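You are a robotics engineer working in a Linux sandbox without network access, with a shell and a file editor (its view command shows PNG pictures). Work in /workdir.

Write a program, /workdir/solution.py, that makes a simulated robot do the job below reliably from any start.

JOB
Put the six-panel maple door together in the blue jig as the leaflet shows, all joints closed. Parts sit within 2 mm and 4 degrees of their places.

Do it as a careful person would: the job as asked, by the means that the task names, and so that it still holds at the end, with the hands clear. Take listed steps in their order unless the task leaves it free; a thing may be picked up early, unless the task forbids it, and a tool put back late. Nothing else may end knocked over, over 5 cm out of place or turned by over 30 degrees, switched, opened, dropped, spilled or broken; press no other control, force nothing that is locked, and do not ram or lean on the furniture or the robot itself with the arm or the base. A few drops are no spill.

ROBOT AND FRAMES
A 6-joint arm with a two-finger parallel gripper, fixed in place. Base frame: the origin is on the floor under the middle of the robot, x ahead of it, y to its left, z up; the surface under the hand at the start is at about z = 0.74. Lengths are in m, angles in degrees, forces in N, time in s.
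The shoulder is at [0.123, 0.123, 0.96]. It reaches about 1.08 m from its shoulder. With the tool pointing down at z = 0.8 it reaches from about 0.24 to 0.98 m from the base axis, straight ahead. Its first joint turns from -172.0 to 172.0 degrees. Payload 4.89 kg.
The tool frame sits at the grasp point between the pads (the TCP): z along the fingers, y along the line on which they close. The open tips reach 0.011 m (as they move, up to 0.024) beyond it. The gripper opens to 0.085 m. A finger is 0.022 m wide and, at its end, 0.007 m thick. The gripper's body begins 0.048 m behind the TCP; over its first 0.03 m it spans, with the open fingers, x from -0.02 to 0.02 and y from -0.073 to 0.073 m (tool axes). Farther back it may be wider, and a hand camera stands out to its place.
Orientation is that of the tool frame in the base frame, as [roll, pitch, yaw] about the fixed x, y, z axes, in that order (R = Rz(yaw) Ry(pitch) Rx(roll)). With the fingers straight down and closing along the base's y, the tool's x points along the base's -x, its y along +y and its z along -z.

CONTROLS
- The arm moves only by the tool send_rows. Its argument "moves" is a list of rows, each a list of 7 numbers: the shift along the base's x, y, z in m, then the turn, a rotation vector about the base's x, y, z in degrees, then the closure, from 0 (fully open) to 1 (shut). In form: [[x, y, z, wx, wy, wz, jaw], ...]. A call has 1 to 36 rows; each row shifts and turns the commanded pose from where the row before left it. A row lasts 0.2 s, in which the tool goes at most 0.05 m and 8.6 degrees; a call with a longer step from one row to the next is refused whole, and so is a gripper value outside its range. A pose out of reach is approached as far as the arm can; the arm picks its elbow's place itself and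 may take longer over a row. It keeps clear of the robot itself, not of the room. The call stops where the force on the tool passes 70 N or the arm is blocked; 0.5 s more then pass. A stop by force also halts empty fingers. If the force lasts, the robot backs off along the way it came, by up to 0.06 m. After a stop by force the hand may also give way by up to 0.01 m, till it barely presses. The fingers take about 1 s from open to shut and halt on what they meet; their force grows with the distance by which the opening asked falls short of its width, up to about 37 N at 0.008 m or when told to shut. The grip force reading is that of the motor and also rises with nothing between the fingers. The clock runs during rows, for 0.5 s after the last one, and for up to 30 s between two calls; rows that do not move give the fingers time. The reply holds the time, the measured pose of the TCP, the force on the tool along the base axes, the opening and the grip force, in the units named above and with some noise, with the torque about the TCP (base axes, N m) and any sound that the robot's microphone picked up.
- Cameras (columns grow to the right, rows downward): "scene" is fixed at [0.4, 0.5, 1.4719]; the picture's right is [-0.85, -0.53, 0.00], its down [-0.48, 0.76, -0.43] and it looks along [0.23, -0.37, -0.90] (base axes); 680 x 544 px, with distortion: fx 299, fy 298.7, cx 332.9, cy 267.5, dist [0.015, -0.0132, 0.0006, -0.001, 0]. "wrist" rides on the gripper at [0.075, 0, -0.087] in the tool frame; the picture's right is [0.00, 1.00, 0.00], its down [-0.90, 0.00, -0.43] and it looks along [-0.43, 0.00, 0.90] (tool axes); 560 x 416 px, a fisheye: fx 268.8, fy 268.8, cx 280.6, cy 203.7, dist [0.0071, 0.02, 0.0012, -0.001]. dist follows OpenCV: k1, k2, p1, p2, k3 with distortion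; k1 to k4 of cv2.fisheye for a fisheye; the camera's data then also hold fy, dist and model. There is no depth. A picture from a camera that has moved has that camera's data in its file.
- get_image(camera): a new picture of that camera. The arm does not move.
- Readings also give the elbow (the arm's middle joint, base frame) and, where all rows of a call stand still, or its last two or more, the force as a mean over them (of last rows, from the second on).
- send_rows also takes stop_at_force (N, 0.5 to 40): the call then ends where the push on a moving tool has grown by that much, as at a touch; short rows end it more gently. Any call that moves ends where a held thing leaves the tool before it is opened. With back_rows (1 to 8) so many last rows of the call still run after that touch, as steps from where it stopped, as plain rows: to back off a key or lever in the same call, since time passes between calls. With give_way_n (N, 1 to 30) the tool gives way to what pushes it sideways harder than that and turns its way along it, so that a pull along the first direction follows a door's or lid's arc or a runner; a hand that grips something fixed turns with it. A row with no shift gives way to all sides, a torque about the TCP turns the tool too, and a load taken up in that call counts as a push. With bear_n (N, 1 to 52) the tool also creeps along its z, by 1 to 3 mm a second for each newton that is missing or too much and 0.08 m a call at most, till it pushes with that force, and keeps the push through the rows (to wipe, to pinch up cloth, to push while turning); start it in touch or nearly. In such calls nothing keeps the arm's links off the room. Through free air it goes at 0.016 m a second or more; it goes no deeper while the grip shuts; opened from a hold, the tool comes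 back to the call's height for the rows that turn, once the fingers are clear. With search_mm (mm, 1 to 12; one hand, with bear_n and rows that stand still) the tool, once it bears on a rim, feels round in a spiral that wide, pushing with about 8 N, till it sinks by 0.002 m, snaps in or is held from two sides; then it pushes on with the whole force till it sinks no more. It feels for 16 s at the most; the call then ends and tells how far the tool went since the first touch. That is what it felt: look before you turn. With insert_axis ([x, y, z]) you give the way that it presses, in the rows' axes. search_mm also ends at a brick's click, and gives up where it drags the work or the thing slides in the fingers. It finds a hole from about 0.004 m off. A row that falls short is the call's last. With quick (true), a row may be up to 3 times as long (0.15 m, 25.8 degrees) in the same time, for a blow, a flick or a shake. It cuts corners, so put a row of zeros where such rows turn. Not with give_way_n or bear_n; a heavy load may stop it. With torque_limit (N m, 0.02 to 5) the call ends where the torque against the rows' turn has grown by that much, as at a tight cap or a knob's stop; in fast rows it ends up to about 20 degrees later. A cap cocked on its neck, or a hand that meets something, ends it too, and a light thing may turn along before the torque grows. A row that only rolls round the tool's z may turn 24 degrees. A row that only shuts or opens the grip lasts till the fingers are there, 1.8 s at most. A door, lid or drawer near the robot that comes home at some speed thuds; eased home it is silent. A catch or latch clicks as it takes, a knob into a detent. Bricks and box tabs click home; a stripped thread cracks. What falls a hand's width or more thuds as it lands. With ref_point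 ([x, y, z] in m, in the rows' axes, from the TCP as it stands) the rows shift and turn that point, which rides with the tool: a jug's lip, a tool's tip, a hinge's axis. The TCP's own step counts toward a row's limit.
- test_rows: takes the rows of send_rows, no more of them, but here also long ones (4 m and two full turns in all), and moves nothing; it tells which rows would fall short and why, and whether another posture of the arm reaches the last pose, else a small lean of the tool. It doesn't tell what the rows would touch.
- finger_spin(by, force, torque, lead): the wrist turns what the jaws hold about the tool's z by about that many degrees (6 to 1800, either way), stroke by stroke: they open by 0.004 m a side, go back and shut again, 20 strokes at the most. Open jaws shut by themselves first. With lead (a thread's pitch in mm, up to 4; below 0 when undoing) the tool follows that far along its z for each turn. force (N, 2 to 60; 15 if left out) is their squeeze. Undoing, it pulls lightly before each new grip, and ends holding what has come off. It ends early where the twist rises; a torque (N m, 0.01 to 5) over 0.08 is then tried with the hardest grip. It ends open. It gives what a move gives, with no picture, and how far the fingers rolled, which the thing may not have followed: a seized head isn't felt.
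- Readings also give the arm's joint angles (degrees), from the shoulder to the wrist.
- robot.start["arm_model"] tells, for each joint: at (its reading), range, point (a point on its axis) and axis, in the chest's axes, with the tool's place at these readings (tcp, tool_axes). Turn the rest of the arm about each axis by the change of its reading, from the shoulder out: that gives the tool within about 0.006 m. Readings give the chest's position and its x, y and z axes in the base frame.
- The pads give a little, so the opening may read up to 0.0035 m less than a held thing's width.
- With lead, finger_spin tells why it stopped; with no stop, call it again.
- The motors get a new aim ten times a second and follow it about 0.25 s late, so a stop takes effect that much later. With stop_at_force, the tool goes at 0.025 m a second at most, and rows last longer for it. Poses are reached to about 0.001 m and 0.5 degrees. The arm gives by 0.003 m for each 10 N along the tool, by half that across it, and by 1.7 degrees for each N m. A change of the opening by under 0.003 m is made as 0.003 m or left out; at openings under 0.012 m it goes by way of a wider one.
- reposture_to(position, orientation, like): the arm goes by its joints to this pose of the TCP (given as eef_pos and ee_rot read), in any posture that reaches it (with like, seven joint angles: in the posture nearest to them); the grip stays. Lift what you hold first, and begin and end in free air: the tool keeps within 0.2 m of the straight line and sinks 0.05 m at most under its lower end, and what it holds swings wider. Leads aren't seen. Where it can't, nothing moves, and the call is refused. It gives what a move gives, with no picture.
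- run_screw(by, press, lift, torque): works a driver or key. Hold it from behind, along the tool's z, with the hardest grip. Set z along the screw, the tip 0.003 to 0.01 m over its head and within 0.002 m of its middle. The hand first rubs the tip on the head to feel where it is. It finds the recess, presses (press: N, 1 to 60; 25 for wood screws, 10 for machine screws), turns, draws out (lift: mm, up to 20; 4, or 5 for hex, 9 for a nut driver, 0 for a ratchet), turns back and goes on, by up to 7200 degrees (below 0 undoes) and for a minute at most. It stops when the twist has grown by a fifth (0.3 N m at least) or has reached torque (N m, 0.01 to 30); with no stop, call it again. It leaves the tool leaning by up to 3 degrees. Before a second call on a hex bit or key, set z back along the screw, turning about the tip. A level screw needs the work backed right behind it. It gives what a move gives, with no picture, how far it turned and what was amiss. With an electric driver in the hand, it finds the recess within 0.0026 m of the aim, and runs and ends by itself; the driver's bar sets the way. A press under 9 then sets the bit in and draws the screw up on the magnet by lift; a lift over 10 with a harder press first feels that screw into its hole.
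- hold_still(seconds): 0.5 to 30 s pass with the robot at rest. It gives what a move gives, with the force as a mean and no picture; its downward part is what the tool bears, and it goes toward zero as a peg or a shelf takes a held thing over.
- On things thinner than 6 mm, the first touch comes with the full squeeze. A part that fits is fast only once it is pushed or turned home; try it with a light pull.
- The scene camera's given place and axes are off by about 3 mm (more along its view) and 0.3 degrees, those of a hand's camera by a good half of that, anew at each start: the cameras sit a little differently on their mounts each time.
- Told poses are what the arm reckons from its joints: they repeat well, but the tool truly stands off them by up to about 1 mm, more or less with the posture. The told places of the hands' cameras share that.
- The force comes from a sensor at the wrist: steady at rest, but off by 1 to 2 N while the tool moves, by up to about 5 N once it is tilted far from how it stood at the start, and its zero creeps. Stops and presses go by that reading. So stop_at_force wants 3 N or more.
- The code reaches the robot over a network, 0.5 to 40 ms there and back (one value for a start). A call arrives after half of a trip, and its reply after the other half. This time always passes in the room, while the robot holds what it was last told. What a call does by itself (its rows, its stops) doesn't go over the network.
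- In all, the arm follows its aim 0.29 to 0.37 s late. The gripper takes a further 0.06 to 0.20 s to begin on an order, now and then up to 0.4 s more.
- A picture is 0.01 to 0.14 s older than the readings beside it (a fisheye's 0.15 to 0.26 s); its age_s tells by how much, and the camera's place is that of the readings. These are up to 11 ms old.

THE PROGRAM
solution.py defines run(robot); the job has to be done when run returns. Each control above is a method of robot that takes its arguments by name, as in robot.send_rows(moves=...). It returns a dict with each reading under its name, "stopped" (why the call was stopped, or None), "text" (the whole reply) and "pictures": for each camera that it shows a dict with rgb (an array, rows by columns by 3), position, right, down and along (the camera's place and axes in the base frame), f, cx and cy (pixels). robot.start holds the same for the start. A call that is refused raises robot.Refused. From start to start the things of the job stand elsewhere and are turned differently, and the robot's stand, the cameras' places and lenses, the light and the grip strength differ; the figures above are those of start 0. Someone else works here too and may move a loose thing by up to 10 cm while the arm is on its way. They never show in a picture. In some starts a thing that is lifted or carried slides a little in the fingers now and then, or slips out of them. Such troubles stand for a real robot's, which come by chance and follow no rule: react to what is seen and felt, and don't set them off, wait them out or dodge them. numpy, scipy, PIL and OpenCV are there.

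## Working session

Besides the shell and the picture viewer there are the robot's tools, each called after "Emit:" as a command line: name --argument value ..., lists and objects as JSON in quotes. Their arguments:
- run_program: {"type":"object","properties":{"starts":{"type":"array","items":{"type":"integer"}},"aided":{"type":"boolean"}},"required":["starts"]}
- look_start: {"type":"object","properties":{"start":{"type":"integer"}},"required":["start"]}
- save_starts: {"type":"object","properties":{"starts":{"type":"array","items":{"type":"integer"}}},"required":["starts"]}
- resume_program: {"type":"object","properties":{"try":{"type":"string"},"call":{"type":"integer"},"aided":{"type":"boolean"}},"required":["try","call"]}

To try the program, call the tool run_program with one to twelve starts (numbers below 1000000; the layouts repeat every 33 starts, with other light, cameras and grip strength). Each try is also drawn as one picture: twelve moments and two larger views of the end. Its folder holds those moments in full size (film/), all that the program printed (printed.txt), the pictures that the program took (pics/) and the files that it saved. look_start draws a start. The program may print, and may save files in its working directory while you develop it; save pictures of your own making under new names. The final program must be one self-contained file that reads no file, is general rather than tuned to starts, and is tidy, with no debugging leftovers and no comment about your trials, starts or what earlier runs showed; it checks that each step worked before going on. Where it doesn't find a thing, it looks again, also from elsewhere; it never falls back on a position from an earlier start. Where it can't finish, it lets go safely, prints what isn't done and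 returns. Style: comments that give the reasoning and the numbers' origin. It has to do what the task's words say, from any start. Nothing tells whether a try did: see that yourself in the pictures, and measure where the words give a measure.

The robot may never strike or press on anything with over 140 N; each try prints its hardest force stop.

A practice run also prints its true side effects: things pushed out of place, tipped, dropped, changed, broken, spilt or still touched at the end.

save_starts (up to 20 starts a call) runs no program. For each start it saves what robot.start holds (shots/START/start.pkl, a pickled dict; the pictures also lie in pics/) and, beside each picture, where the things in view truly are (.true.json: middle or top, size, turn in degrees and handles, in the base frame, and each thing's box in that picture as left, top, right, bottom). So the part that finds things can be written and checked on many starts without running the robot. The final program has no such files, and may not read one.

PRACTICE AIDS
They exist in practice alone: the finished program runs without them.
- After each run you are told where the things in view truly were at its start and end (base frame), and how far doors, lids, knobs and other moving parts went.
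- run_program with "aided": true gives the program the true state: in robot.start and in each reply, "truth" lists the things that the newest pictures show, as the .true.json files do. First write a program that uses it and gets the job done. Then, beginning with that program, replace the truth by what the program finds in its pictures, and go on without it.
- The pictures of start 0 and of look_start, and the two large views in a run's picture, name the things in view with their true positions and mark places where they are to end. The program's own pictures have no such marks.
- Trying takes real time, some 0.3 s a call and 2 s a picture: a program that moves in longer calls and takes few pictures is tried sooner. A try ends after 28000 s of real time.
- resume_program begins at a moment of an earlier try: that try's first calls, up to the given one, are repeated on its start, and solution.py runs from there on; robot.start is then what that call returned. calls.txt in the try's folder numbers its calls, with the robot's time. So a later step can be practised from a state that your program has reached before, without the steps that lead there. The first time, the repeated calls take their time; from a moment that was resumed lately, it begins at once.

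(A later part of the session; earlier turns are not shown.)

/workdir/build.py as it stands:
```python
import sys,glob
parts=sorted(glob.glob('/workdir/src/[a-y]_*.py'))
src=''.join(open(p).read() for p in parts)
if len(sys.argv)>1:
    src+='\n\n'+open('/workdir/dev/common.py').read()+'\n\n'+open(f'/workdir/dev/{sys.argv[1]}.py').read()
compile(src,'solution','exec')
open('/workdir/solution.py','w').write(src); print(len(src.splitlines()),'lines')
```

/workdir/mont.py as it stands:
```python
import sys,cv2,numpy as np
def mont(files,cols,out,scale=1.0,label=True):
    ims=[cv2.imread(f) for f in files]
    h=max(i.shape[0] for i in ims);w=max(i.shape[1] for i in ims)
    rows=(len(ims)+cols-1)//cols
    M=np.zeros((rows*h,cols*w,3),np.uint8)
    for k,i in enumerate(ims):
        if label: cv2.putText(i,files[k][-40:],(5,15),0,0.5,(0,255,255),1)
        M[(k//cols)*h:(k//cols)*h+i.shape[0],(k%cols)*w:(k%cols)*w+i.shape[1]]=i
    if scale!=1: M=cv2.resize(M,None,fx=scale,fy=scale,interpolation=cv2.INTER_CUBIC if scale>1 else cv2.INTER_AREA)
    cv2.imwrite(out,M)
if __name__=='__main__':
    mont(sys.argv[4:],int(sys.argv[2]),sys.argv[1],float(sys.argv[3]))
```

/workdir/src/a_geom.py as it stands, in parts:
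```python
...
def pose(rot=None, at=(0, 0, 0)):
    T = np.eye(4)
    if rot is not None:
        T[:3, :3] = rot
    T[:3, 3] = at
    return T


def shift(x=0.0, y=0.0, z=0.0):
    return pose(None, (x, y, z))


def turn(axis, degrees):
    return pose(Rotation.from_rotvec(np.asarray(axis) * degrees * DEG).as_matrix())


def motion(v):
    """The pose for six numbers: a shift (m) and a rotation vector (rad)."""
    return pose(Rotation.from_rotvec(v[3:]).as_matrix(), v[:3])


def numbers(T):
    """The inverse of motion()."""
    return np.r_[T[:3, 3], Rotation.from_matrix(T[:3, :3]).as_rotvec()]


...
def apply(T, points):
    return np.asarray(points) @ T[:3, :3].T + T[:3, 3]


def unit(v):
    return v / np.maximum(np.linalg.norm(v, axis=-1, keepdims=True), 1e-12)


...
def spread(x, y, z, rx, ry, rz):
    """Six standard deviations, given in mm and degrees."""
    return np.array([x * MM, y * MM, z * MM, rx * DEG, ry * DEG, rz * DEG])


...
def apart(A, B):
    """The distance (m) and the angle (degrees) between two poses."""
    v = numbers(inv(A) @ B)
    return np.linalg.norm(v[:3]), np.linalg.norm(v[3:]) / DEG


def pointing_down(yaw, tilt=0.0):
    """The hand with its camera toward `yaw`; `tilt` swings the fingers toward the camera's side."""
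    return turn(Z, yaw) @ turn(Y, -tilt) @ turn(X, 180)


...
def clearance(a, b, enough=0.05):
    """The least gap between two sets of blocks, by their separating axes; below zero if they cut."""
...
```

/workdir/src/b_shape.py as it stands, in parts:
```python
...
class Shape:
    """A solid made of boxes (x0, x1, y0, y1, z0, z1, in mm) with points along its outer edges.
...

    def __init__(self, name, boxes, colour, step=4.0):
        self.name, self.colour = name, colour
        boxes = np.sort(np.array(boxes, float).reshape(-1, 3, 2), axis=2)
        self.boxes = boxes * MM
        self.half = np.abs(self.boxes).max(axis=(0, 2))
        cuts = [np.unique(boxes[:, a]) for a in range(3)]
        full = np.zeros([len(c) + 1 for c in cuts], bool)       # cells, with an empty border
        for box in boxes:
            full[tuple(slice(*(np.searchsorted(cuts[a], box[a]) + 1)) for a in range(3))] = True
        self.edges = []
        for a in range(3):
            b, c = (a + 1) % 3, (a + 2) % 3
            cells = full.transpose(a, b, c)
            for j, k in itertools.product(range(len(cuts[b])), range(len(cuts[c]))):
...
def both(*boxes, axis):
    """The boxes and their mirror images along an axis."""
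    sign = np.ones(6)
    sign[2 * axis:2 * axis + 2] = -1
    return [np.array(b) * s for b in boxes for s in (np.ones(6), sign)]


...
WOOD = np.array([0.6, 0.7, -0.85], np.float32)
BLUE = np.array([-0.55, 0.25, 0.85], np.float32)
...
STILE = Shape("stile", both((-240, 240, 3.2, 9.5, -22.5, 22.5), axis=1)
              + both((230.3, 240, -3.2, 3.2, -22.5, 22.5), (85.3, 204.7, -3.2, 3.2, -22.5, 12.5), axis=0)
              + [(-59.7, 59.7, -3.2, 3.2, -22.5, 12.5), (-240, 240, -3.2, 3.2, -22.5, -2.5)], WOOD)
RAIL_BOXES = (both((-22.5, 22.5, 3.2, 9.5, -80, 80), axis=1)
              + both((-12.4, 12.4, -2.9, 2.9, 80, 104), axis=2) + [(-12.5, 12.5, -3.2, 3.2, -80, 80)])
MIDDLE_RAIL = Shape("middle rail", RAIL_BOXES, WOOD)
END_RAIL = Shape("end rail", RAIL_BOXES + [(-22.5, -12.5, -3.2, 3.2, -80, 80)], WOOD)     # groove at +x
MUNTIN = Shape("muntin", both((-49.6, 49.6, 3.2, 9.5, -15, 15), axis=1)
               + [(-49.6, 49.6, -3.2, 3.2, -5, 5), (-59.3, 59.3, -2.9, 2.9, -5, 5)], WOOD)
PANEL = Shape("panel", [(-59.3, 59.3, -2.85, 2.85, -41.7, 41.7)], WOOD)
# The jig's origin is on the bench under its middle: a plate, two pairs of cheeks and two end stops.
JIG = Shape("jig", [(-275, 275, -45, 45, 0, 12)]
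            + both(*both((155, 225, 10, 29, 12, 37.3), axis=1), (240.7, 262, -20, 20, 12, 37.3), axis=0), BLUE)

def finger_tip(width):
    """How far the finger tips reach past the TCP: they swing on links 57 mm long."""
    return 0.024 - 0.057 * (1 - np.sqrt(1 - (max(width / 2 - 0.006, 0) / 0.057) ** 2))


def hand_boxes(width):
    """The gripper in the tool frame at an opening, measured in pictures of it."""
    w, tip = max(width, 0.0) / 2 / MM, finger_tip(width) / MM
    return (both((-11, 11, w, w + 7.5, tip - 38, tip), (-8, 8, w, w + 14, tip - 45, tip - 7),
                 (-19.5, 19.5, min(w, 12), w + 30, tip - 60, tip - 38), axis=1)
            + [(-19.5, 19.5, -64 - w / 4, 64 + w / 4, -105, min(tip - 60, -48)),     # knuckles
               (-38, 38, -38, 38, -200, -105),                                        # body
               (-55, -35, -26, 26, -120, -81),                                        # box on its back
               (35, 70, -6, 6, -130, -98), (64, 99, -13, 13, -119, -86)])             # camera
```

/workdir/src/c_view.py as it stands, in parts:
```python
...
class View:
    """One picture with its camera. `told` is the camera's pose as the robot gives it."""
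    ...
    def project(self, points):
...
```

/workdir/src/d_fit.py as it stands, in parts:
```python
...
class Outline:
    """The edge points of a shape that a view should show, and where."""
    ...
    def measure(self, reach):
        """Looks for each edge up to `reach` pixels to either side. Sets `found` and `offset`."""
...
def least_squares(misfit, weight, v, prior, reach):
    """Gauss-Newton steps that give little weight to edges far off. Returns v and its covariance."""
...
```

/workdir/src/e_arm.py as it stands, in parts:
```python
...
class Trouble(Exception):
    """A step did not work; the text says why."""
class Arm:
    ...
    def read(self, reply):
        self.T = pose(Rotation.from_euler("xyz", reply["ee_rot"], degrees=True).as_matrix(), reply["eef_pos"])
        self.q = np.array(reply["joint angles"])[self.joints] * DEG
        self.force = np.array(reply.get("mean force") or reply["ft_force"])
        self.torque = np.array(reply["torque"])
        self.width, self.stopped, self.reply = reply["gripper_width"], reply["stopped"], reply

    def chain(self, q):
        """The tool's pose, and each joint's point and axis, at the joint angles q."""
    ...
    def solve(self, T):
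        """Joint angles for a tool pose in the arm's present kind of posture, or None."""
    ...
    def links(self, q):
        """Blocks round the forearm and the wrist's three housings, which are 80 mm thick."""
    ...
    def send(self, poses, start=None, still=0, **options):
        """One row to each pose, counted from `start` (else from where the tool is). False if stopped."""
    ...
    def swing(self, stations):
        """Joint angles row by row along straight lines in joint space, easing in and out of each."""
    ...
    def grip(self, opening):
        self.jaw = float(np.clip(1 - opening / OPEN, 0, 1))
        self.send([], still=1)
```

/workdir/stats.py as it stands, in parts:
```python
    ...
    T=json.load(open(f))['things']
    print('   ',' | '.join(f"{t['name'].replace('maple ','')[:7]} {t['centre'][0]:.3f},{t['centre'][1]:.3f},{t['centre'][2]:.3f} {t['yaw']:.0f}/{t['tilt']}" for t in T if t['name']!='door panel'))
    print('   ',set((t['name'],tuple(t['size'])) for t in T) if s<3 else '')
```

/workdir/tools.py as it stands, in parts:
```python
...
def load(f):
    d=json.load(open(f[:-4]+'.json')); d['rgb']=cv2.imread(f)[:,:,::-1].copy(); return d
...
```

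```bash
cd /workdir; cat > src/f_cell.py <<'E'


# ---------------------------------------------------------------- the arm among the things on the bench

class Part:
    def __init__(self, shape, T):
        self.shape, self.T = shape, T
        self.fitted = False         # in its place in the door

    def blocks(self, T=None):
        return blocks(self.shape.hull, self.T if T is None else T)


class Cell:
    """What is known of the bench, and the looks and free moves that rest on it."""

    def __init__(self, robot):
        self.arm = Arm(robot)
        self.bench = 0.74           # the task's figure, refined on the jig
        self.mount = np.eye(4)      # the wrist camera's true pose in its told one
        self.jig = None
        self.parts, self.keep_off = [], []
        self.held, self.hold = None, None       # the part in the fingers, and its pose in the tool frame

    def look(self):
        """A wrist picture with the gripper masked out. The arm must have come to rest."""
        view = View(self.arm.robot.get_image(camera="wrist")["pictures"]["wrist"])
        view.T, view.tool = view.told @ self.mount, view.told @ inv(CAMERA)
        hand = np.zeros(view.valid.shape, np.uint8)
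        for box in hand_boxes(self.arm.width)[:7]:
            points = np.array(list(itertools.product(*[np.linspace(*side, 4) for side in box])))
            cv2.fillConvexPoly(hand, cv2.convexHull(view.project(apply(view.tool, points)).astype(np.int32)), 1)
        view.valid[cv2.dilate(hand, np.ones((11, 11))) > 0] = 0
        if self.held:
            self.held.T = view.tool @ self.hold
        return view

    def others(self, part):
        """Shapes and poses of what may hide a part."""
        return [(p.shape, p.T) for p in [*self.parts, self.jig] if p and p is not part]

    def obstacles(self, *without):
        table = blocks([(0.3, 1.5), (-1.0, 1.2), (0, self.bench)], np.eye(4))
        return np.vstack([table, *self.keep_off, *[p.blocks() for p in [*self.parts, self.jig]
                                                   if p and p is not self.held and p not in without]])

    def body(self, q, T=None, width=None, load=True):
        """Blocks of the arm and the hand, and of what it holds."""
        T = self.arm.chain(q)[0] if T is None else T
        rows = [self.arm.links(q), blocks(hand_boxes(self.arm.width if width is None else width), T)]
        return np.vstack(rows + [self.held.blocks(T @ self.hold)] if load and self.held else rows)

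    def raised(self, T, up, back):
        """Joint angles for a pose moved up and toward the arm's foot, farther back if out of reach."""
        inward = unit((self.arm.points[0] - T[:3, 3]) * [1, 1, 0])
        for more in np.arange(0, 0.2, 0.02):
            q = self.arm.solve(shift(*(up * Z + (back + more) * inward)) @ T)
            if q is not None:
                return q
        return None

    def route(self, goal):
        """Rows of joint angles to a pose that keep clear of everything, or None."""
        arm, things = self.arm, self.obstacles()
        first, last = self.raised(arm.T, 0, 0), arm.solve(goal)
        if first is None or last is None:
            return None
        ends = [(T, clearance(self.body(q), things) - 2 * MM) for T, q in ((arm.T, first), (goal, last))]

        def free(a, b):
            for q in arm.swing([a, (a + b) / 2, b]):
                T = arm.chain(q)[0]
                # 25 mm on the way covers the arm's lag; near the ends, what the ends themselves have.
                need = min(0.025, *(gap + 0.15 * apart(T, end)[0] for end, gap in ends))
                if clearance(self.body(q, T), things, 0.03) < need:
                    return False
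            return True
        if free(first, last):
            return arm.swing([first, last])
        detours = [(0, 0), (0.05, 0), (0.1, 0), (0.05, 0.1), (0.17, 0), (0.12, 0.12), (0, 0.1), (0.25, 0.05), (0.2, 0.22)]
        vias = [[q for q in (self.raised(T, *d) for d in detours) if q is not None and free(end, q)]
                for T, end in ((arm.T, first), (goal, last))]
        for i, j in sorted(itertools.product(*(range(len(v)) for v in vias)), key=sum):
            if free(vias[0][i], vias[1][j]):
                return arm.swing([first, vias[0][i], vias[1][j], last])
        return None

    def travel(self, goal):
        """Takes the tool through free air to a pose and lets it come to rest."""
        rows = self.route(goal)
        if rows is None:
            raise Trouble("no free way for the arm")
        if not self.arm.send([self.arm.chain(q)[0] for q in rows], still=2):
            raise Trouble(f"the arm was stopped: {self.arm.stopped}")
        way, angle = apart(self.arm.T, goal)
        if way > 1.2 * MM or angle > 0.6:
            self.arm.line(goal, still=2)

    def calibrate(self, views):
        """Fits the jig's pose and the camera's mount together: only the true mount suits all the views."""
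        v, start = np.zeros(12), self.jig.T
        # The task gives the mount to about 2 mm and 0.2 degrees; the jig is flat on the bench.
        prior = np.r_[spread(2, 2, 2, 0.25, 0.25, 0.25), spread(5, 5, 1, 0.05, 0.05, 1)]

        def set_up(v):
            self.mount, self.jig.T = motion(v[:6]), start @ motion(v[6:])
            for view in views:
                view.T = view.told @ self.mount
        for reach in (6, 4, 2.5, 1.5, 1.25):
            lines = [Outline(view, JIG, self.jig.T, self.others(self.jig), within=0.33) for view in views]
            for line in lines:
                line.measure(reach)

            def misfit(v):
                set_up(v)
                return np.concatenate([line.misfit(self.jig.T) for line in lines])
            v, _ = least_squares(misfit, np.concatenate([line.weight for line in lines]), v, prior, reach)
            set_up(v)
        self.bench = self.jig.T[2, 3]
E
python3 - <<'E'
p='/workdir/src/b_shape.py'; s=open(p).read()
s=s.replace('''    def __init__(self, name, boxes, colour, step=4.0):
        self.name, self.colour = name, colour
''','''    def __init__(self, name, boxes, colour, hull=None, step=4.0):
        self.name, self.colour = name, colour
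''').replace('''        cuts = [np.unique''','''        # Fewer boxes round it, to keep clear of.
        self.hull = np.sort(np.reshape(hull, (-1, 3, 2)), axis=2) * MM if hull else np.c_[-self.half, self.half][None]
        cuts = [np.unique''')
s=s.replace('''MIDDLE_RAIL = Shape("middle rail", RAIL_BOXES, WOOD)
END_RAIL = Shape("end rail", RAIL_BOXES + [(-22.5, -12.5, -3.2, 3.2, -80, 80)], WOOD)     # groove at +x''','''RAIL_HULL = [(-22.5, 22.5, -9.5, 9.5, -80, 80), (-12.4, 12.4, -2.9, 2.9, -104, 104)]
MIDDLE_RAIL = Shape("middle rail", RAIL_BOXES, WOOD, RAIL_HULL)
END_RAIL = Shape("end rail", RAIL_BOXES + [(-22.5, -12.5, -3.2, 3.2, -80, 80)], WOOD, RAIL_HULL)    # groove at +x''')
s=s.replace('''JIG = Shape("jig", [(-275, 275, -45, 45, 0, 12)]
            + both(*both((155, 225, 10, 29, 12, 37.3), axis=1), (240.7, 262, -20, 20, 12, 37.3), axis=0), BLUE)''','''JIG_BOXES = ([(-275, 275, -45, 45, 0, 12)]
             + both(*both((155, 225, 10, 29, 12, 37.3), axis=1), (240.7, 262, -20, 20, 12, 37.3), axis=0))
JIG = Shape("jig", JIG_BOXES, BLUE, JIG_BOXES)''')
s=s.replace('''    return (both((-11, 11, w, w + 7.5''','''    boxes = (both((-11, 11, w, w + 7.5''').replace('''(64, 99, -13, 13, -119, -86)])             # camera
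''','''(64, 99, -13, 13, -119, -86)])             # camera
    return np.reshape(boxes, (-1, 3, 2)) * MM
''')
open(p,'w').write(s)
E
cat > dev/common.py <<'E'
import pickle, json, time, os, sys
np.set_printoptions(precision=2, suppress=True, linewidth=170)
def show(T): return f"{np.round(T[:3,3]*1e3,1)}"
def diff(A,B):
    v=numbers(inv(A)@B); return f"{np.round(v[:3]*1e3,2)}{np.round(v[3:]/DEG,2)}"
def draw(view,name,items,scale=2):
    im=cv2.resize(view.rgb.astype(np.uint8)[:,:,::-1],None,fx=scale,fy=scale,interpolation=cv2.INTER_CUBIC)
    for shape,T,others,sides in items:
        o=Outline(view,shape,T,others,sides)
        for p in o.uv: cv2.circle(im,tuple(int(round(x)) for x in (p+0.5)*scale-0.5),1,(0,255,0),-1)
    cv2.imwrite(name,im)
def save(cell,name):
    r=cell.arm.robot; cell.arm.robot=None
    d=dict(cell.__dict__); d['arm']=dict(cell.arm.__dict__); d['arm'].pop('reply')
    ps=[cell.jig]+cell.parts
    d['held']=ps.index(cell.held) if cell.held else None
    d['parts']=[{**p.__dict__,'shape':p.shape.name} for p in ps]; d.pop('jig')
    d={k:v for k,v in d.items() if k not in ('views',)}
    pickle.dump(d,open(name+'.pkl','wb')); cell.arm.robot=r
    print('SAVED',name,'clock',cell.arm.reply['clock'])
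def restore(robot,path,cls=None):
    d=pickle.load(open(path,'rb')); c=object.__new__(cls or Cell); c.__dict__.update(d)
    c.arm=object.__new__(Arm); c.arm.__dict__.update(d['arm']); c.arm.robot=robot
    S={s.name:s for s in globals().values() if isinstance(s,Shape)}
    ps=[]
    for x in d['parts']:
        p=Part(S[x['shape']],x['T']); p.__dict__.update({**x,'shape':p.shape}); ps.append(p)
    c.jig,c.parts=ps[0],ps[1:]; c.held=None if d['held'] is None else ps[d['held']]
    if 'eef_pos' in robot.start: c.arm.read(robot.start)
    return c
def seed(cell,n,jig):
    S={'maple stile':STILE,'end rail':END_RAIL,'middle rail':MIDDLE_RAIL,'door panel':PANEL,'maple muntin':MUNTIN}
    for t in json.load(open(f'/workdir/shots/{n}/pics/000_scene.true.json'))['things']:
        if t['name'] in S: cell.parts.append(Part(S[t['name']],shift(*t['centre'])@turn(Z,t['yaw'])@turn(X,t['tilt'])))
    cell.jig=Part(JIG,shift(*jig,0.74)@turn(Z,90))
def state(a,tag,ref=None):
    print(tag,diff(ref,a.T) if ref is not None else show(a.T),'F',a.force,'Tq',a.torque,'w',round(a.width*1e3,1),a.stopped or '', 't',a.reply['clock'])
E
cat > dev/e1.py <<'E'
def run(robot):
    c=Cell(robot); a=c.arm; seed(c,0,(0.74,0.15))
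    D=c.jig.T; views=[]
    for x,y,z,yaw,tilt in ((-170,-20,130,90,0),(-170,0,130,0,0),(-170,0,130,180,0),(-170,0,130,90,-45),(170,-20,130,90,0)):
        c.travel(D@shift(x*MM,y*MM,z*MM)@pointing_down(yaw,tilt)); views.append(c.look())
    t=time.time(); c.calibrate(views); print('mount',diff(np.eye(4),c.mount),'jig',diff(D,c.jig.T),time.time()-t)
    for v in views:
        f=Fit([v],JIG,c.jig.T,spread(1,1,1,.1,.1,.1),c.others(c.jig),within=0.33); print(diff(c.jig.T,f.T),f.support,f.count,f.sigma*1e3)
    D=c.jig.T
    p=c.parts[0]; print(show(p.T),p.T[:3,2])
    if p.T[:3,0]@D[:3,0]<0: p.T=p.T@turn(Z,180)
    a.grip(0.042)
    G=shift(0,0,0.0225-0.022+0.022)@pointing_down(0)
    c.travel(p.T@shift(0,0,0.07)@G); v=c.look()
    f=Fit([v],STILE,p.T,spread(3,3,.5,.05,.05,1),c.others(p),reach=5); print('stile',diff(p.T,f.T),f.support,f.count,f.sigma*1e3); p.T=f.T
    draw(v,'d_hover.png',[(STILE,p.T,c.others(p),False),(JIG,D,c.others(c.jig),False)])
    a.line(p.T@shift(0,0,0.03)@G); a.line(p.T@G,step=0.005,stop_at_force=8,still=1); state(a,'at',p.T@G)
    a.grip(0); state(a,'shut',p.T@G); print(a.reply['text'])
    c.held,c.hold=p,inv(a.T)@p.T
    a.line(shift(0,0,0.06)@a.T,step=0.015,still=2); state(a,'lifted')
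    v=c.look(); f=Fit([v],STILE,p.T,spread(2,2,2,2,2,2),c.others(p),reach=5); print('inhand',diff(p.T,f.T),f.support,f.count,f.sigma*1e3)
    c.hold=inv(v.tool)@f.T; print('hold',diff(inv(G),c.hold))
    home=D@shift(0,0,0.0345)
    c.travel(home@shift(0,0,0.045)@inv(c.hold))
    v=c.look(); f=Fit([v],STILE,p.T,spread(2,2,2,2,2,2),c.others(p),reach=5); print('inhand',diff(p.T,f.T),f.support,f.count,f.sigma*1e3)
    c.hold=inv(v.tool)@f.T; p.T=f.T
    f=Fit([v],JIG,D,spread(1,1,1,.05,.05,.1),c.others(c.jig),within=0.33); print('jig',diff(D,f.T),f.support,f.count,f.sigma*1e3)
    draw(v,'d_over.png',[(STILE,p.T,c.others(p),False),(JIG,f.T,c.others(c.jig),False)])
    print('stile rel home',diff(home,p.T))
    a.read(robot.hold_still(seconds=1)); state(a,'rest'); print(a.reply['text'])
    save(c,'s1')
    for dz in (30,26,24,22,20,18):
        goal=home@shift(0,0,dz*MM)@inv(c.hold)
        a.line(goal,step=0.004,still=2); state(a,f'dz{dz}',goal); print('   ',diff(home,a.T@c.hold))
        if a.force[2]>8: break
E
python3 build.py e1
```

```text
735 lines
```

Emit:
run_program --starts '[0]' --aided true

```text
start 0: the program ran to its end; ended at 51 s after 27 calls; force stops 0; side effects: frame stile is still touched; picture: runs/010_start0/film.png
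truly, at the start (base frame, m): maple stile middle [0.65, 0.19, 0.762], turned -87.0 degrees; maple stile middle [0.52, 0.194, 0.762], turned -92.0 degrees; end rail middle [0.508, 0.56, 0.749], turned 3.0 degrees; middle rail middle [0.626, 0.596, 0.749], turned 2.0 degrees; middle rail middle [0.702, 0.578, 0.749], turned 0.0 degrees; end rail middle [0.774, 0.563, 0.749], turned -2.0 degrees; door panel middle [0.533, -0.215, 0.79], turned -90.0 degrees; door panel middle [0.573, -0.215, 0.79], turned -90.0 degrees; door panel middle [0.613, -0.215, 0.79], turned -90.0 degrees; door panel middle [0.653, -0.216, 0.79], turned -90.0 degrees; door panel middle [0.693, -0.216, 0.79], turned -90.0 degrees; door panel middle [0.733, -0.216, 0.79], turned -90.0 degrees; maple muntin middle [0.937, -0.146, 0.755], turned -32.0 degrees; maple muntin middle [0.589, -0.344, 0.755], turned 2.0 degrees; maple muntin middle [0.761, -0.356, 0.755], turned 37.0 degrees; panel holder middle [0.633, -0.216, 0.752], turned -90.0 degrees
truly, at the end (base frame, m): maple stile middle [0.74, 0.149, 0.79], turned -90.0 degrees; maple stile middle [0.52, 0.194, 0.762], turned -92.0 degrees; end rail middle [0.508, 0.56, 0.749], turned 3.0 degrees; middle rail middle [0.626, 0.596, 0.749], turned 2.0 degrees; middle rail middle [0.702, 0.578, 0.749], turned 0.0 degrees; end rail middle [0.774, 0.563, 0.749], turned -2.0 degrees; door panel middle [0.533, -0.215, 0.79], turned -90.0 degrees; door panel middle [0.573, -0.215, 0.79], turned -90.0 degrees; door panel middle [0.613, -0.215, 0.79], turned -90.0 degrees; door panel middle [0.653, -0.216, 0.79], turned -90.0 degrees; door panel middle [0.693, -0.216, 0.79], turned -90.0 degrees; maple muntin middle [0.937, -0.146, 0.755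], turned -32.0 degrees; maple muntin middle [0.589, -0.344, 0.755], turned 2.0 degrees; panel holder middle [0.633, -0.216, 0.752], turned -90.0 degrees
.45]
at [0.57 0.38 0.87][-0.1  -0.2  -0.06] F [-0.3  0.   0.5] Tq [ 0.   -0.05  0.01] w 42.3  t 34.8
shut [0.67 0.28 0.87][-0.   -0.1  -0.06] F [-0.49 -0.01  0.65] Tq [-0.05 -0.07  0.01] w 18.8  t 36.5
clock: 36.5
eef_pos: [0.6497, 0.192, 0.7846]
ee_rot: [180.0, 0.1, 93.1]
ft_force: [-0.7, 0.2, 0.6]
mean force: [-0.49, -0.01, 0.65]
torque: [-0.05, -0.07, 0.01]
gripper_width: 0.0188
finger_force: 36.8
joint angles: [5.6, 34.0, 0.0, 102.9, 136.9, 90.1, 92.5]
elbow: [0.2962, 0.03, 1.313]
joints allow a turn about the tool's z of: [80.0, -260.0]
chest position: [-0.0001, 0.0001, 0.96]
chest axes: [[1.0, 0.0, 0.0], [0.0, 1.0, 0.0], [0.0, 0.0, 1.0]]
lifted [650.  191.6 844.5] F [-0.47  0.18 -2.87] Tq [-0.04 -0.05  0.01] w 18.8  t 38.6
inhand [ 0.27 -0.24  0.37][0.45 0.49 0.  ] 1.0 104 [ 0.15  0.59  0.7  26.43  9.8   0.74]
hold [-0.36  0.04  1.24][ 0.45  0.39 -0.06]
inhand [ 0.01  0.17 -0.21][ 0.5  -0.19  0.02] 0.6666666666666666 102 [ 0.17  0.6   0.7  26.75  9.82  0.72]
jig [-0.   -0.05 -0.17][0.   0.01 0.03] 0.8117647058823529 69 [1.   0.06 0.22 0.87 0.86 0.94]
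stile rel home [ 0.93  0.31 45.28][ 0.39 -0.52  0.08]
rest [739.6 150.6 839.4] F [-0.22  0.17 -1.52] Tq [-0.01 -0.02  0.01] w 18.8  t 42.8
clock: 42.8
eef_pos: [0.7396, 0.1506, 0.8394]
ee_rot: [179.5, -0.7, 90.1]
ft_force: [-0.1, 0.1, -1.5]
mean force: [-0.22, 0.17, -1.52]
torque: [-0.01, -0.02, 0.01]
gripper_width: 0.0188
finger_force: 36.9
joint angles: [1.2, 36.9, 0.0, 87.1, 124.5, 89.4, 91.1]
elbow: [0.315, 0.012, 1.2998]
chest position: [0.0, 0.0001, 0.96]
chest axes: [[1.0, 0.0, -0.0001], [0.0, 1.0, 0.0], [0.0001, 0.0, 1.0]]
SAVED s1 clock 42.8
dz30 [-0.75 -0.03  0.64][-0.02 -0.08  0.32] F [ 0.1  -0.16 -1.55] Tq [ 0.01 -0.04  0.02] w 18.8  t 44.8
    [-0.78  0.01 29.36][-0.02  0.08 -0.32]
dz26 [ 0.26  0.2  -0.66][-0.02 -0.17 -0.18] F [-0.01  0.03 -1.73] Tq [-0.02  0.01 -0.03] w 18.8  t 46.1
    [ 0.19 -0.2  26.66][-0.02  0.18  0.18]
dz24 [ 0.46  0.1  -0.36][ 0.28 -0.48 -0.08] F [ 0.16  1.08 -0.11] Tq [-0.33  0.01 -0.02] w 18.8  t 47.4
    [ 0.28  0.01 24.36][0.28 0.48 0.08]
dz22 [ 0.26 -0.1  -0.66][-0.42  0.02 -0.08] F [1.43 2.86 0.46] Tq [-0.36  0.04 -0.01] w 18.8  t 48.7
    [ 0.27 -0.05 22.66][-0.42 -0.02  0.08]
dz20 [-0.03 -0.21  0.53][0.08 0.32 0.13] F [ 1.14  3.8  -0.09] Tq [-0.32  0.02  0.13] w 18.8  t 50.0
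    [ 0.09  0.23 19.46][ 0.08 -0.32 -0.12]
dz18 [ 0.07  0.2  -0.06][0.18 0.02 0.22] F [ 0.29  3.08 -0.59] Tq [-0.22  0.06 -0.03] w 18.8  t 51.3
    [ 0.08 -0.13 18.06][ 0.18 -0.02 -0.22]
```

```bash
cd /workdir; head -12 runs/010_start0/printed.txt; python3 mont.py view/m0.png 2 0.7 runs/010_start0/d_hover.png runs/010_start0/d_over.png; cat runs/010_start0/calls.txt | tail -12
```

```text
mount [ 0.6  -0.85 -2.22][-0.45  0.17  0.11] jig [-0.21  0.45 -1.63][ 0.07  0.12 -0.03] 0.2321767807006836
[-0.23 -0.14 -0.23][ 0.01  0.03 -0.04] 0.996078431372549 320 [0.1  0.07 0.23 1.35 1.07 0.4 ]
[-1.12  0.1  -0.38][0.04 0.02 0.03] 0.7636363636363637 214 [0.22 0.13 0.35 1.44 1.53 0.72]
[-0.04 -0.1  -0.3 ][ 0.02 -0.03 -0.03] 0.9308510638297872 240 [0.07 0.13 0.34 1.45 1.38 0.67]
[0.33 0.25 0.24][ 0.11  0.09 -0.05] 0.7924528301886793 246 [0.09 0.18 0.19 1.29 0.92 0.86]
[ 0.91 -0.07 -0.28][-0.02 -0.12  0.03] 0.9090909090909091 314 [0.11 0.08 0.23 1.37 1.09 0.42]
[650. 190. 762.] [0. 0. 1.]
stile [1.34 0.48 0.97][ 0.   -0.    0.04] 0.9166666666666666 228 [0.16 0.04 0.3  0.87 0.86 0.45]
at [0.57 0.38 0.87][-0.1  -0.2  -0.06] F [-0.3  0.   0.5] Tq [ 0.   -0.05  0.01] w 42.3  t 34.8
shut [0.67 0.28 0.87][-0.   -0.1  -0.06] F [-0.49 -0.01  0.65] Tq [-0.05 -0.07  0.01] w 18.8  t 36.5
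clock: 36.5
eef_pos: [0.6497, 0.192, 0.7846]
16 36.5 s send_rows
17 38.6 s send_rows
18 38.6 s get_image
19 41.3 s send_rows
20 41.3 s get_image
21 42.8 s hold_still
22 44.8 s send_rows
23 46.1 s send_rows
24 47.4 s send_rows
25 48.7 s send_rows
26 50.0 s send_rows
27 51.3 s send_rows
```

View /workdir/view/m0.png

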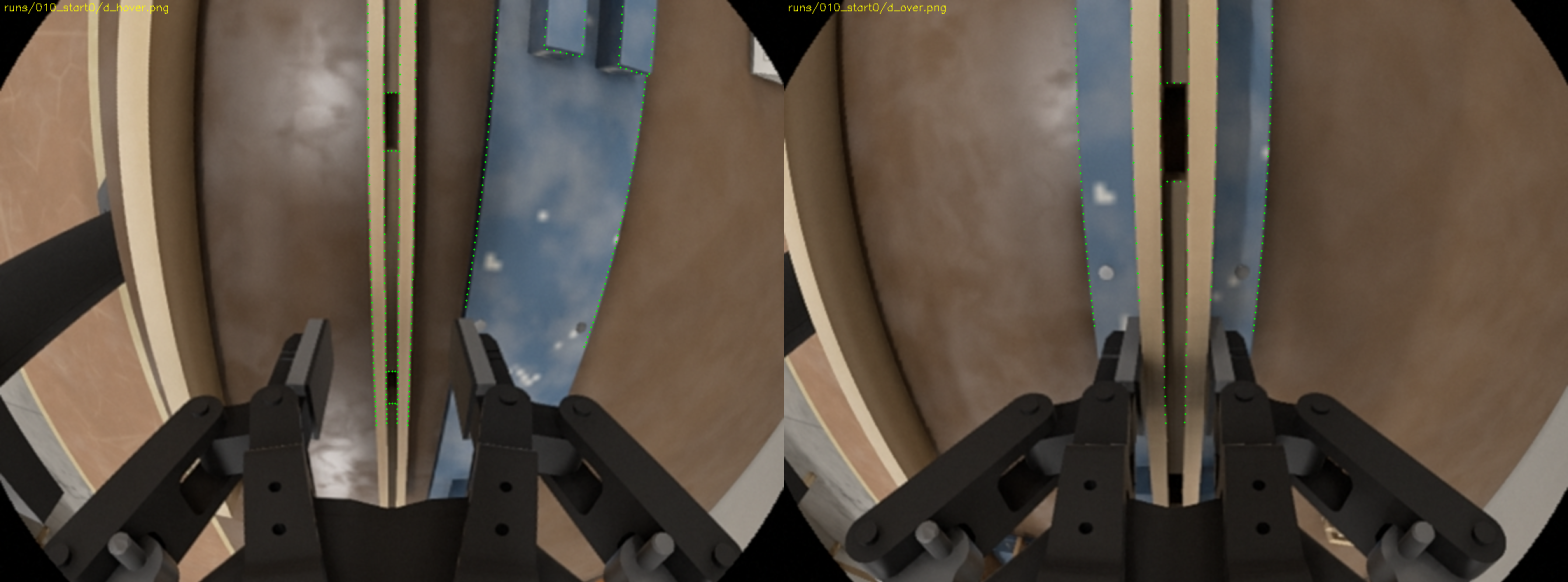

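```bash
cd /workdir; cat > dev/e2.py <<'E'
def run(robot):
    c=restore(robot,'/workdir/runs/010_start0/s1.pkl'); a=c.arm; D=c.jig.T; p=c.held
    home=D@shift(0,0,0.0345)
    for dz in (6,2,0,-2):
        goal=home@shift(0,0,dz*MM)@inv(c.hold)
        a.line(goal,step=0.004,still=2); state(a,f'dz{dz}',goal); print('   ',diff(home,a.T@c.hold))
        if a.force[2]>8: break
    a.grip(0.04); p.T=home; c.held=None; a.line(shift(0,0,0.06)@a.T,still=2)
    v=c.look(); f=Fit([v],STILE,p.T,spread(1,1,2,.05,.05,.2),c.others(p),reach=4); print('stile',diff(p.T,f.T),f.support,f.count,f.sigma*1e3); p.T=f.T; st=p
    p=c.parts[3]; print(show(p.T),p.T[:3,:3])
    # rail frame: z along -y base, y up
    off=0.02
    G=pose(np.array([[0,0,-1],[1,0,0],[0,1,0]]).T@np.diag([1,-1,1]))
    G=pose(np.array([[0,0,-1.],[1,0,0],[0,1,0]]).T)
    if np.linalg.det(G[:3,:3])<0: G[:3,1]*=-1
    tilt=45
    G=G@shift(-off,0,0)@pointing_down(0,tilt)
    # finger corner 2.5 mm over the bench
    low=(finger_tip(0.045)*np.cos(tilt*DEG)+0.011*np.sin(tilt*DEG))
    G=shift(0,-0.0095+0.0025+low,0)@G
    a.grip(0.062)
    c.travel(p.T@G@shift(0,0,-0.06)); v=c.look()
    f=Fit([v],p.shape,p.T,spread(3,.5,3,.05,1,.05),c.others(p),reach=5); print('rail',diff(p.T,f.T),f.support,f.count,f.sigma*1e3); p.T=f.T
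    draw(v,'d_hover.png',[(p.shape,p.T,c.others(p),False)])
    a.line(p.T@G@shift(0,0,-0.03)); a.line(p.T@G,step=0.005,stop_at_force=8,still=1); state(a,'at',p.T@G)
    a.grip(0); state(a,'shut',p.T@G)
    c.held,c.hold=p,inv(a.T)@p.T
    a.line(shift(0,0,0.06)@a.T,step=0.015,still=2); state(a,'lifted')
    v=c.look(); f=Fit([v],p.shape,p.T,spread(2,2,2,2,2,2),c.others(p),reach=5); print('inhand',diff(p.T,f.T),f.support,f.count,f.sigma*1e3)
    draw(v,'d_lift.png',[(p.shape,f.T,c.others(p),False)])
    c.hold=inv(v.tool)@f.T; print('hold',diff(inv(G),c.hold))
    home=st.T@shift(-0.0725,0,0.1025)
    c.travel(home@shift(0,0,0.034)@inv(c.hold))
    v=c.look(); f=Fit([v],p.shape,p.T,spread(2,2,2,2,2,2),c.others(p),sides=True,reach=5); print('inhand',diff(p.T,f.T),f.support,f.count,f.sigma*1e3)
    c.hold=inv(v.tool)@f.T; p.T=f.T
    f=Fit([v],STILE,st.T,spread(1,1,1,.05,.05,.1),c.others(st),reach=5); print('stile',diff(st.T,f.T),f.support,f.count,f.sigma*1e3); st.T=f.T
    draw(v,'d_over.png',[(p.shape,p.T,c.others(p),True),(STILE,f.T,c.others(st),False)])
    home=st.T@shift(-0.0725,0,0.1025)
    print('rel home',diff(home,p.T))
    a.read(robot.hold_still(seconds=1)); state(a,'rest'); save(c,'s2')
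    for dy in (0,1,2,-1,-2):
        a.line(home@shift(0,dy*MM,0.028)@inv(c.hold),still=1)
        for dz in (24,22,20,17):
            goal=home@shift(0,dy*MM,dz*MM)@inv(c.hold)
            a.line(goal,step=0.002,still=2); print(dy,dz,diff(home@shift(0,0,-0.104),a.T@c.hold@shift(0,0,-0.104)),a.force,a.torque)
            if a.force[2]>14: break
        a.line(shift(0,0,0.012)@a.T)
E
python3 build.py e2
```

```text
747 lines
```

Emit:
resume_program --try "010_start0" --call 27 --aided true

```text
start 0: the program ran to its end; ended at 121 s after 45 calls; force stops 0; side effects: frame rail is still touched; picture: runs/011_start0/film.png
truly, at the start (base frame, m): maple stile middle [0.65, 0.19, 0.762], turned -87.0 degrees; maple stile middle [0.52, 0.194, 0.762], turned -92.0 degrees; end rail middle [0.508, 0.56, 0.749], turned 3.0 degrees; middle rail middle [0.626, 0.596, 0.749], turned 2.0 degrees; middle rail middle [0.702, 0.578, 0.749], turned 0.0 degrees; end rail middle [0.774, 0.563, 0.749], turned -2.0 degrees; door panel middle [0.533, -0.215, 0.79], turned -90.0 degrees; door panel middle [0.573, -0.215, 0.79], turned -90.0 degrees; door panel middle [0.613, -0.215, 0.79], turned -90.0 degrees; door panel middle [0.653, -0.216, 0.79], turned -90.0 degrees; door panel middle [0.693, -0.216, 0.79], turned -90.0 degrees; door panel middle [0.733, -0.216, 0.79], turned -90.0 degrees; maple muntin middle [0.937, -0.146, 0.755], turned -32.0 degrees; maple muntin middle [0.589, -0.344, 0.755], turned 2.0 degrees; maple muntin middle [0.761, -0.356, 0.755], turned 37.0 degrees; panel holder middle [0.633, -0.216, 0.752], turned -90.0 degrees
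truly, at the end (base frame, m): maple stile middle [0.74, 0.149, 0.774], turned -90.0 degrees; maple stile middle [0.52, 0.194, 0.762], turned -92.0 degrees; end rail middle [0.508, 0.56, 0.749], turned 3.0 degrees; middle rail middle [0.741, 0.079, 0.907], turned 90.0 degrees; middle rail middle [0.702, 0.578, 0.749], turned 0.0 degrees; end rail middle [0.774, 0.563, 0.749], turned -2.0 degrees; door panel middle [0.653, -0.216, 0.79], turned -90.0 degrees; door panel middle [0.693, -0.216, 0.79], turned -90.0 degrees; door panel middle [0.733, -0.216, 0.79], turned -90.0 degrees; maple muntin middle [0.937, -0.146, 0.755], turned -32.0 degrees; maple muntin middle [0.761, -0.356, 0.755], turned 37.0 degrees; panel holder middle [0.633, -0.216, 0.752], turned -90.0 degrees
ail [ 0.09  0.45 -0.6 ][-0.01  0.23 -0.  ] 0.8823529411764706 89 [0.05 0.29 0.33 0.86 1.13 0.87]
at [ 0.15 -0.04  0.12][0.08 0.11 0.02] F [ 1.5 -0.4  0.1] Tq [0.   0.17 0.2 ] w 62.4  t 66.4
shut [ 0.15 -0.05 -0.02][0.08 0.11 0.02] F [ 1.42 -0.57  0.39] Tq [0.11 0.19 0.26] w 44.8  t 68.7
lifted [627.  577.1 825.1] F [ 1.4  -0.16 -1.48] Tq [0.04 0.19 0.2 ] w 44.8  t 70.6
inhand [ 0.02  0.74 -0.81][-0.56 -0.01  0.03] 0.9411764705882353 62 [0.1  0.37 0.33 5.7  1.63 9.43]
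hold [ 0.1   0.59 -0.7 ][-0.67 -0.05  0.1 ]
inhand [-0.03 -0.38  0.23][ 0.47 -0.05  0.08] 0.8823529411764706 60 [0.12 0.5  0.36 7.94 1.88 9.98]
stile [ 0.68  1.35 -1.02][-0.01 -0.01  0.01] 0.9951690821256038 421 [0.53 0.39 0.43 0.86 0.78 0.73]
rel home [-0.72 -1.5  35.45][ 0.54  0.08 -0.02]
rest [724.6  78.6 933.9] F [ 0.02 -0.72 -0.41] Tq [0.15 0.08 0.05] w 44.8  t 79.5
SAVED s2 clock 79.5
0 24 [-0.03 -0.05 24.06][-0.17  0.16 -0.01] [ 0.18 -0.88 -0.21] [0.13 0.17 0.08]
0 22 [-0.12 -0.16 21.76][-0.17  0.16 -0.01] [ 0.26 -1.03  0.03] [0.18 0.13 0.12]
0 20 [ 0.07 -1.06 20.76][-0.17 -0.2   0.05] [ 1.07 -0.98  1.38] [0.13 0.01 0.1 ]
0 17 [ 0.53 -0.53 16.21][ 0.03  0.09 -0.04] [ 1.3  -0.66 -0.01] [ 0.15 -0.04  0.07]
1 24 [ 0.53  0.75 24.16][-0.17 -0.2  -0.05] [-0.06 -0.54 -0.28] [0.12 0.12 0.05]
1 22 [-0.26 -0.02 21.9 ][ 0.03 -0.06  0.  ] [-0.01  0.04 -0.34] [0.14 0.   0.03]
1 20 [-0.28  0.63 21.59][-0.27  0.08 -0.04] [ 1.69 -1.04  2.96] [ 0.14 -0.15  0.08]
1 17 [ 0.04  1.07 14.4 ][ 0.03  0.09 -0.04] [ 1.64 -0.45  0.07] [0.12 0.07 0.06]
2 24 [ 0.27  1.85 23.56][-0.17 -0.2   0.45] [ 0.08 -0.43 -0.56] [0.16 0.11 0.08]
2 22 [ 0.06  1.86 22.33][-0.07 -0.2   0.05] [ 0.02 -0.51 -0.57] [0.12 0.11 0.05]
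2 20 [-0.99  1.12 20.89][-0.27  0.37 -0.02] [ 0.98 -0.46  1.91] [ 0.18 -0.04  0.04]
2 17 [ 0.85  1.54 16.16][-0.17 -0.06  0.  ] [ 0.98 -0.51  0.37] [0.09 0.06 0.04]
-1 24 [-0.16 -1.34 23.83][-0.07 -0.06  0.  ] [-0.01 -0.31 -0.3 ] [0.12 0.14 0.04]
-1 22 [ 0.14 -1.54 22.53][-0.07 -0.06  0.  ] [-0.08 -0.15 -0.43] [0.08 0.11 0.02]
-1 20 [ 0.7  -0.22 20.71][0.03 0.01 0.03] [-1.3  -1.06  1.84] [0.14 0.15 0.08]
-1 17 [-0.76 -0.46 15.7 ][ 0.43  0.23 -0.38] [-2.04 -0.33 -0.06] [0.16 0.43 0.08]
-2 24 [ 0.02 -1.4  23.18][ 0.13 -0.13  0.07] [ 0.63 -0.58 -0.17] [0.13 0.24 0.07]
-2 22 [ 0.09 -1.94 22.54][-0.07  0.3   0.05] [-0.06 -0.7  -0.05] [0.16 0.14 0.1 ]
-2 20 [ 0.08 -1.54 19.03][-0.07 -0.06  0.1 ] [-1.08 -0.77  1.87] [0.14 0.18 0.08]
-2 17 [-0.15 -2.13 18.21][ 0.03 -0.13  0.17] [-1.78 -0.45  0.32] [0.15 0.33 0.06]
```

```bash
cd /workdir; head -12 runs/011_start0/printed.txt; python3 mont.py view/m0.png 2 0.7 runs/011_start0/d_hover.png runs/011_start0/d_over.png; grep -n hold_still runs/011_start0/calls.txt
cat > dev/e3.py <<'E'
def run(robot):
    c=restore(robot,'/workdir/runs/011_start0/s2.pkl'); a=c.arm; D=c.jig.T; p=c.held; st=c.parts[0]
    home=st.T@shift(-0.0725,0,0.1025)
    aim=a.T
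    def go(T,**k):
        nonlocal aim
        a.line(T,start=aim,**k); aim=T
    def inhand():
        v=c.look(); f=Fit([v],p.shape,p.T,spread(2,2,2,2,2,2),c.others(p),sides=True,reach=5); print('   inhand',diff(p.T,f.T),round(f.support,2))
        return v
    for dx,dy,dzs in ((0,3,(22,20,18,16)),(0,4,(22,20,18,16)),(0,-4,(22,20,18,16)),(0,7,(24,22,20,18)),(2,0,(12,10,8,6)),(3,0,(12,10,8,6)),(-4,0,(12,10,8,6)),(8,0,(14,12,10,8))):
        go(home@shift(dx*MM,dy*MM,0.028)@inv(c.hold),still=1)
        for dz in dzs:
            go(home@shift(dx*MM,dy*MM,dz*MM)@inv(c.hold),step=0.003,still=2); print(dx,dy,dz,diff(home@shift(0,0,-0.104),a.T@c.hold@shift(0,0,-0.104)),a.force,a.torque)
            if a.force[2]>12: break
        go(home@shift(dx*MM,dy*MM,0.028)@inv(c.hold),still=2); inhand()
E
python3 build.py e3
```

```text
dz6 [ 0.01  0.04 -8.56][0.28 0.22 0.12] F [-2.76  4.04 18.99] Tq [-0.12  0.35  0.03] w 18.8  t 53.0
    [ 0.06  0.2  14.56][ 0.28 -0.22 -0.12]
stile [ 1.04 -0.02  2.98][-0.   -0.   -0.05] 0.75 215 [0.18 0.04 0.34 0.87 0.86 0.47]
[626. 596. 749.] [[ 1.   -0.    0.03]
 [ 0.03  0.   -1.  ]
 [ 0.    1.    0.  ]]
rail [ 0.09  0.45 -0.6 ][-0.01  0.23 -0.  ] 0.8823529411764706 89 [0.05 0.29 0.33 0.86 1.13 0.87]
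at [ 0.15 -0.04  0.12][0.08 0.11 0.02] F [ 1.5 -0.4  0.1] Tq [0.   0.17 0.2 ] w 62.4  t 66.4
shut [ 0.15 -0.05 -0.02][0.08 0.11 0.02] F [ 1.42 -0.57  0.39] Tq [0.11 0.19 0.26] w 44.8  t 68.7
lifted [627.  577.1 825.1] F [ 1.4  -0.16 -1.48] Tq [0.04 0.19 0.2 ] w 44.8  t 70.6
inhand [ 0.02  0.74 -0.81][-0.56 -0.01  0.03] 0.9411764705882353 62 [0.1  0.37 0.33 5.7  1.63 9.43]
hold [ 0.1   0.59 -0.7 ][-0.67 -0.05  0.1 ]
21:21 42.8 s hold_still
42:42 79.5 s hold_still
716 lines
```

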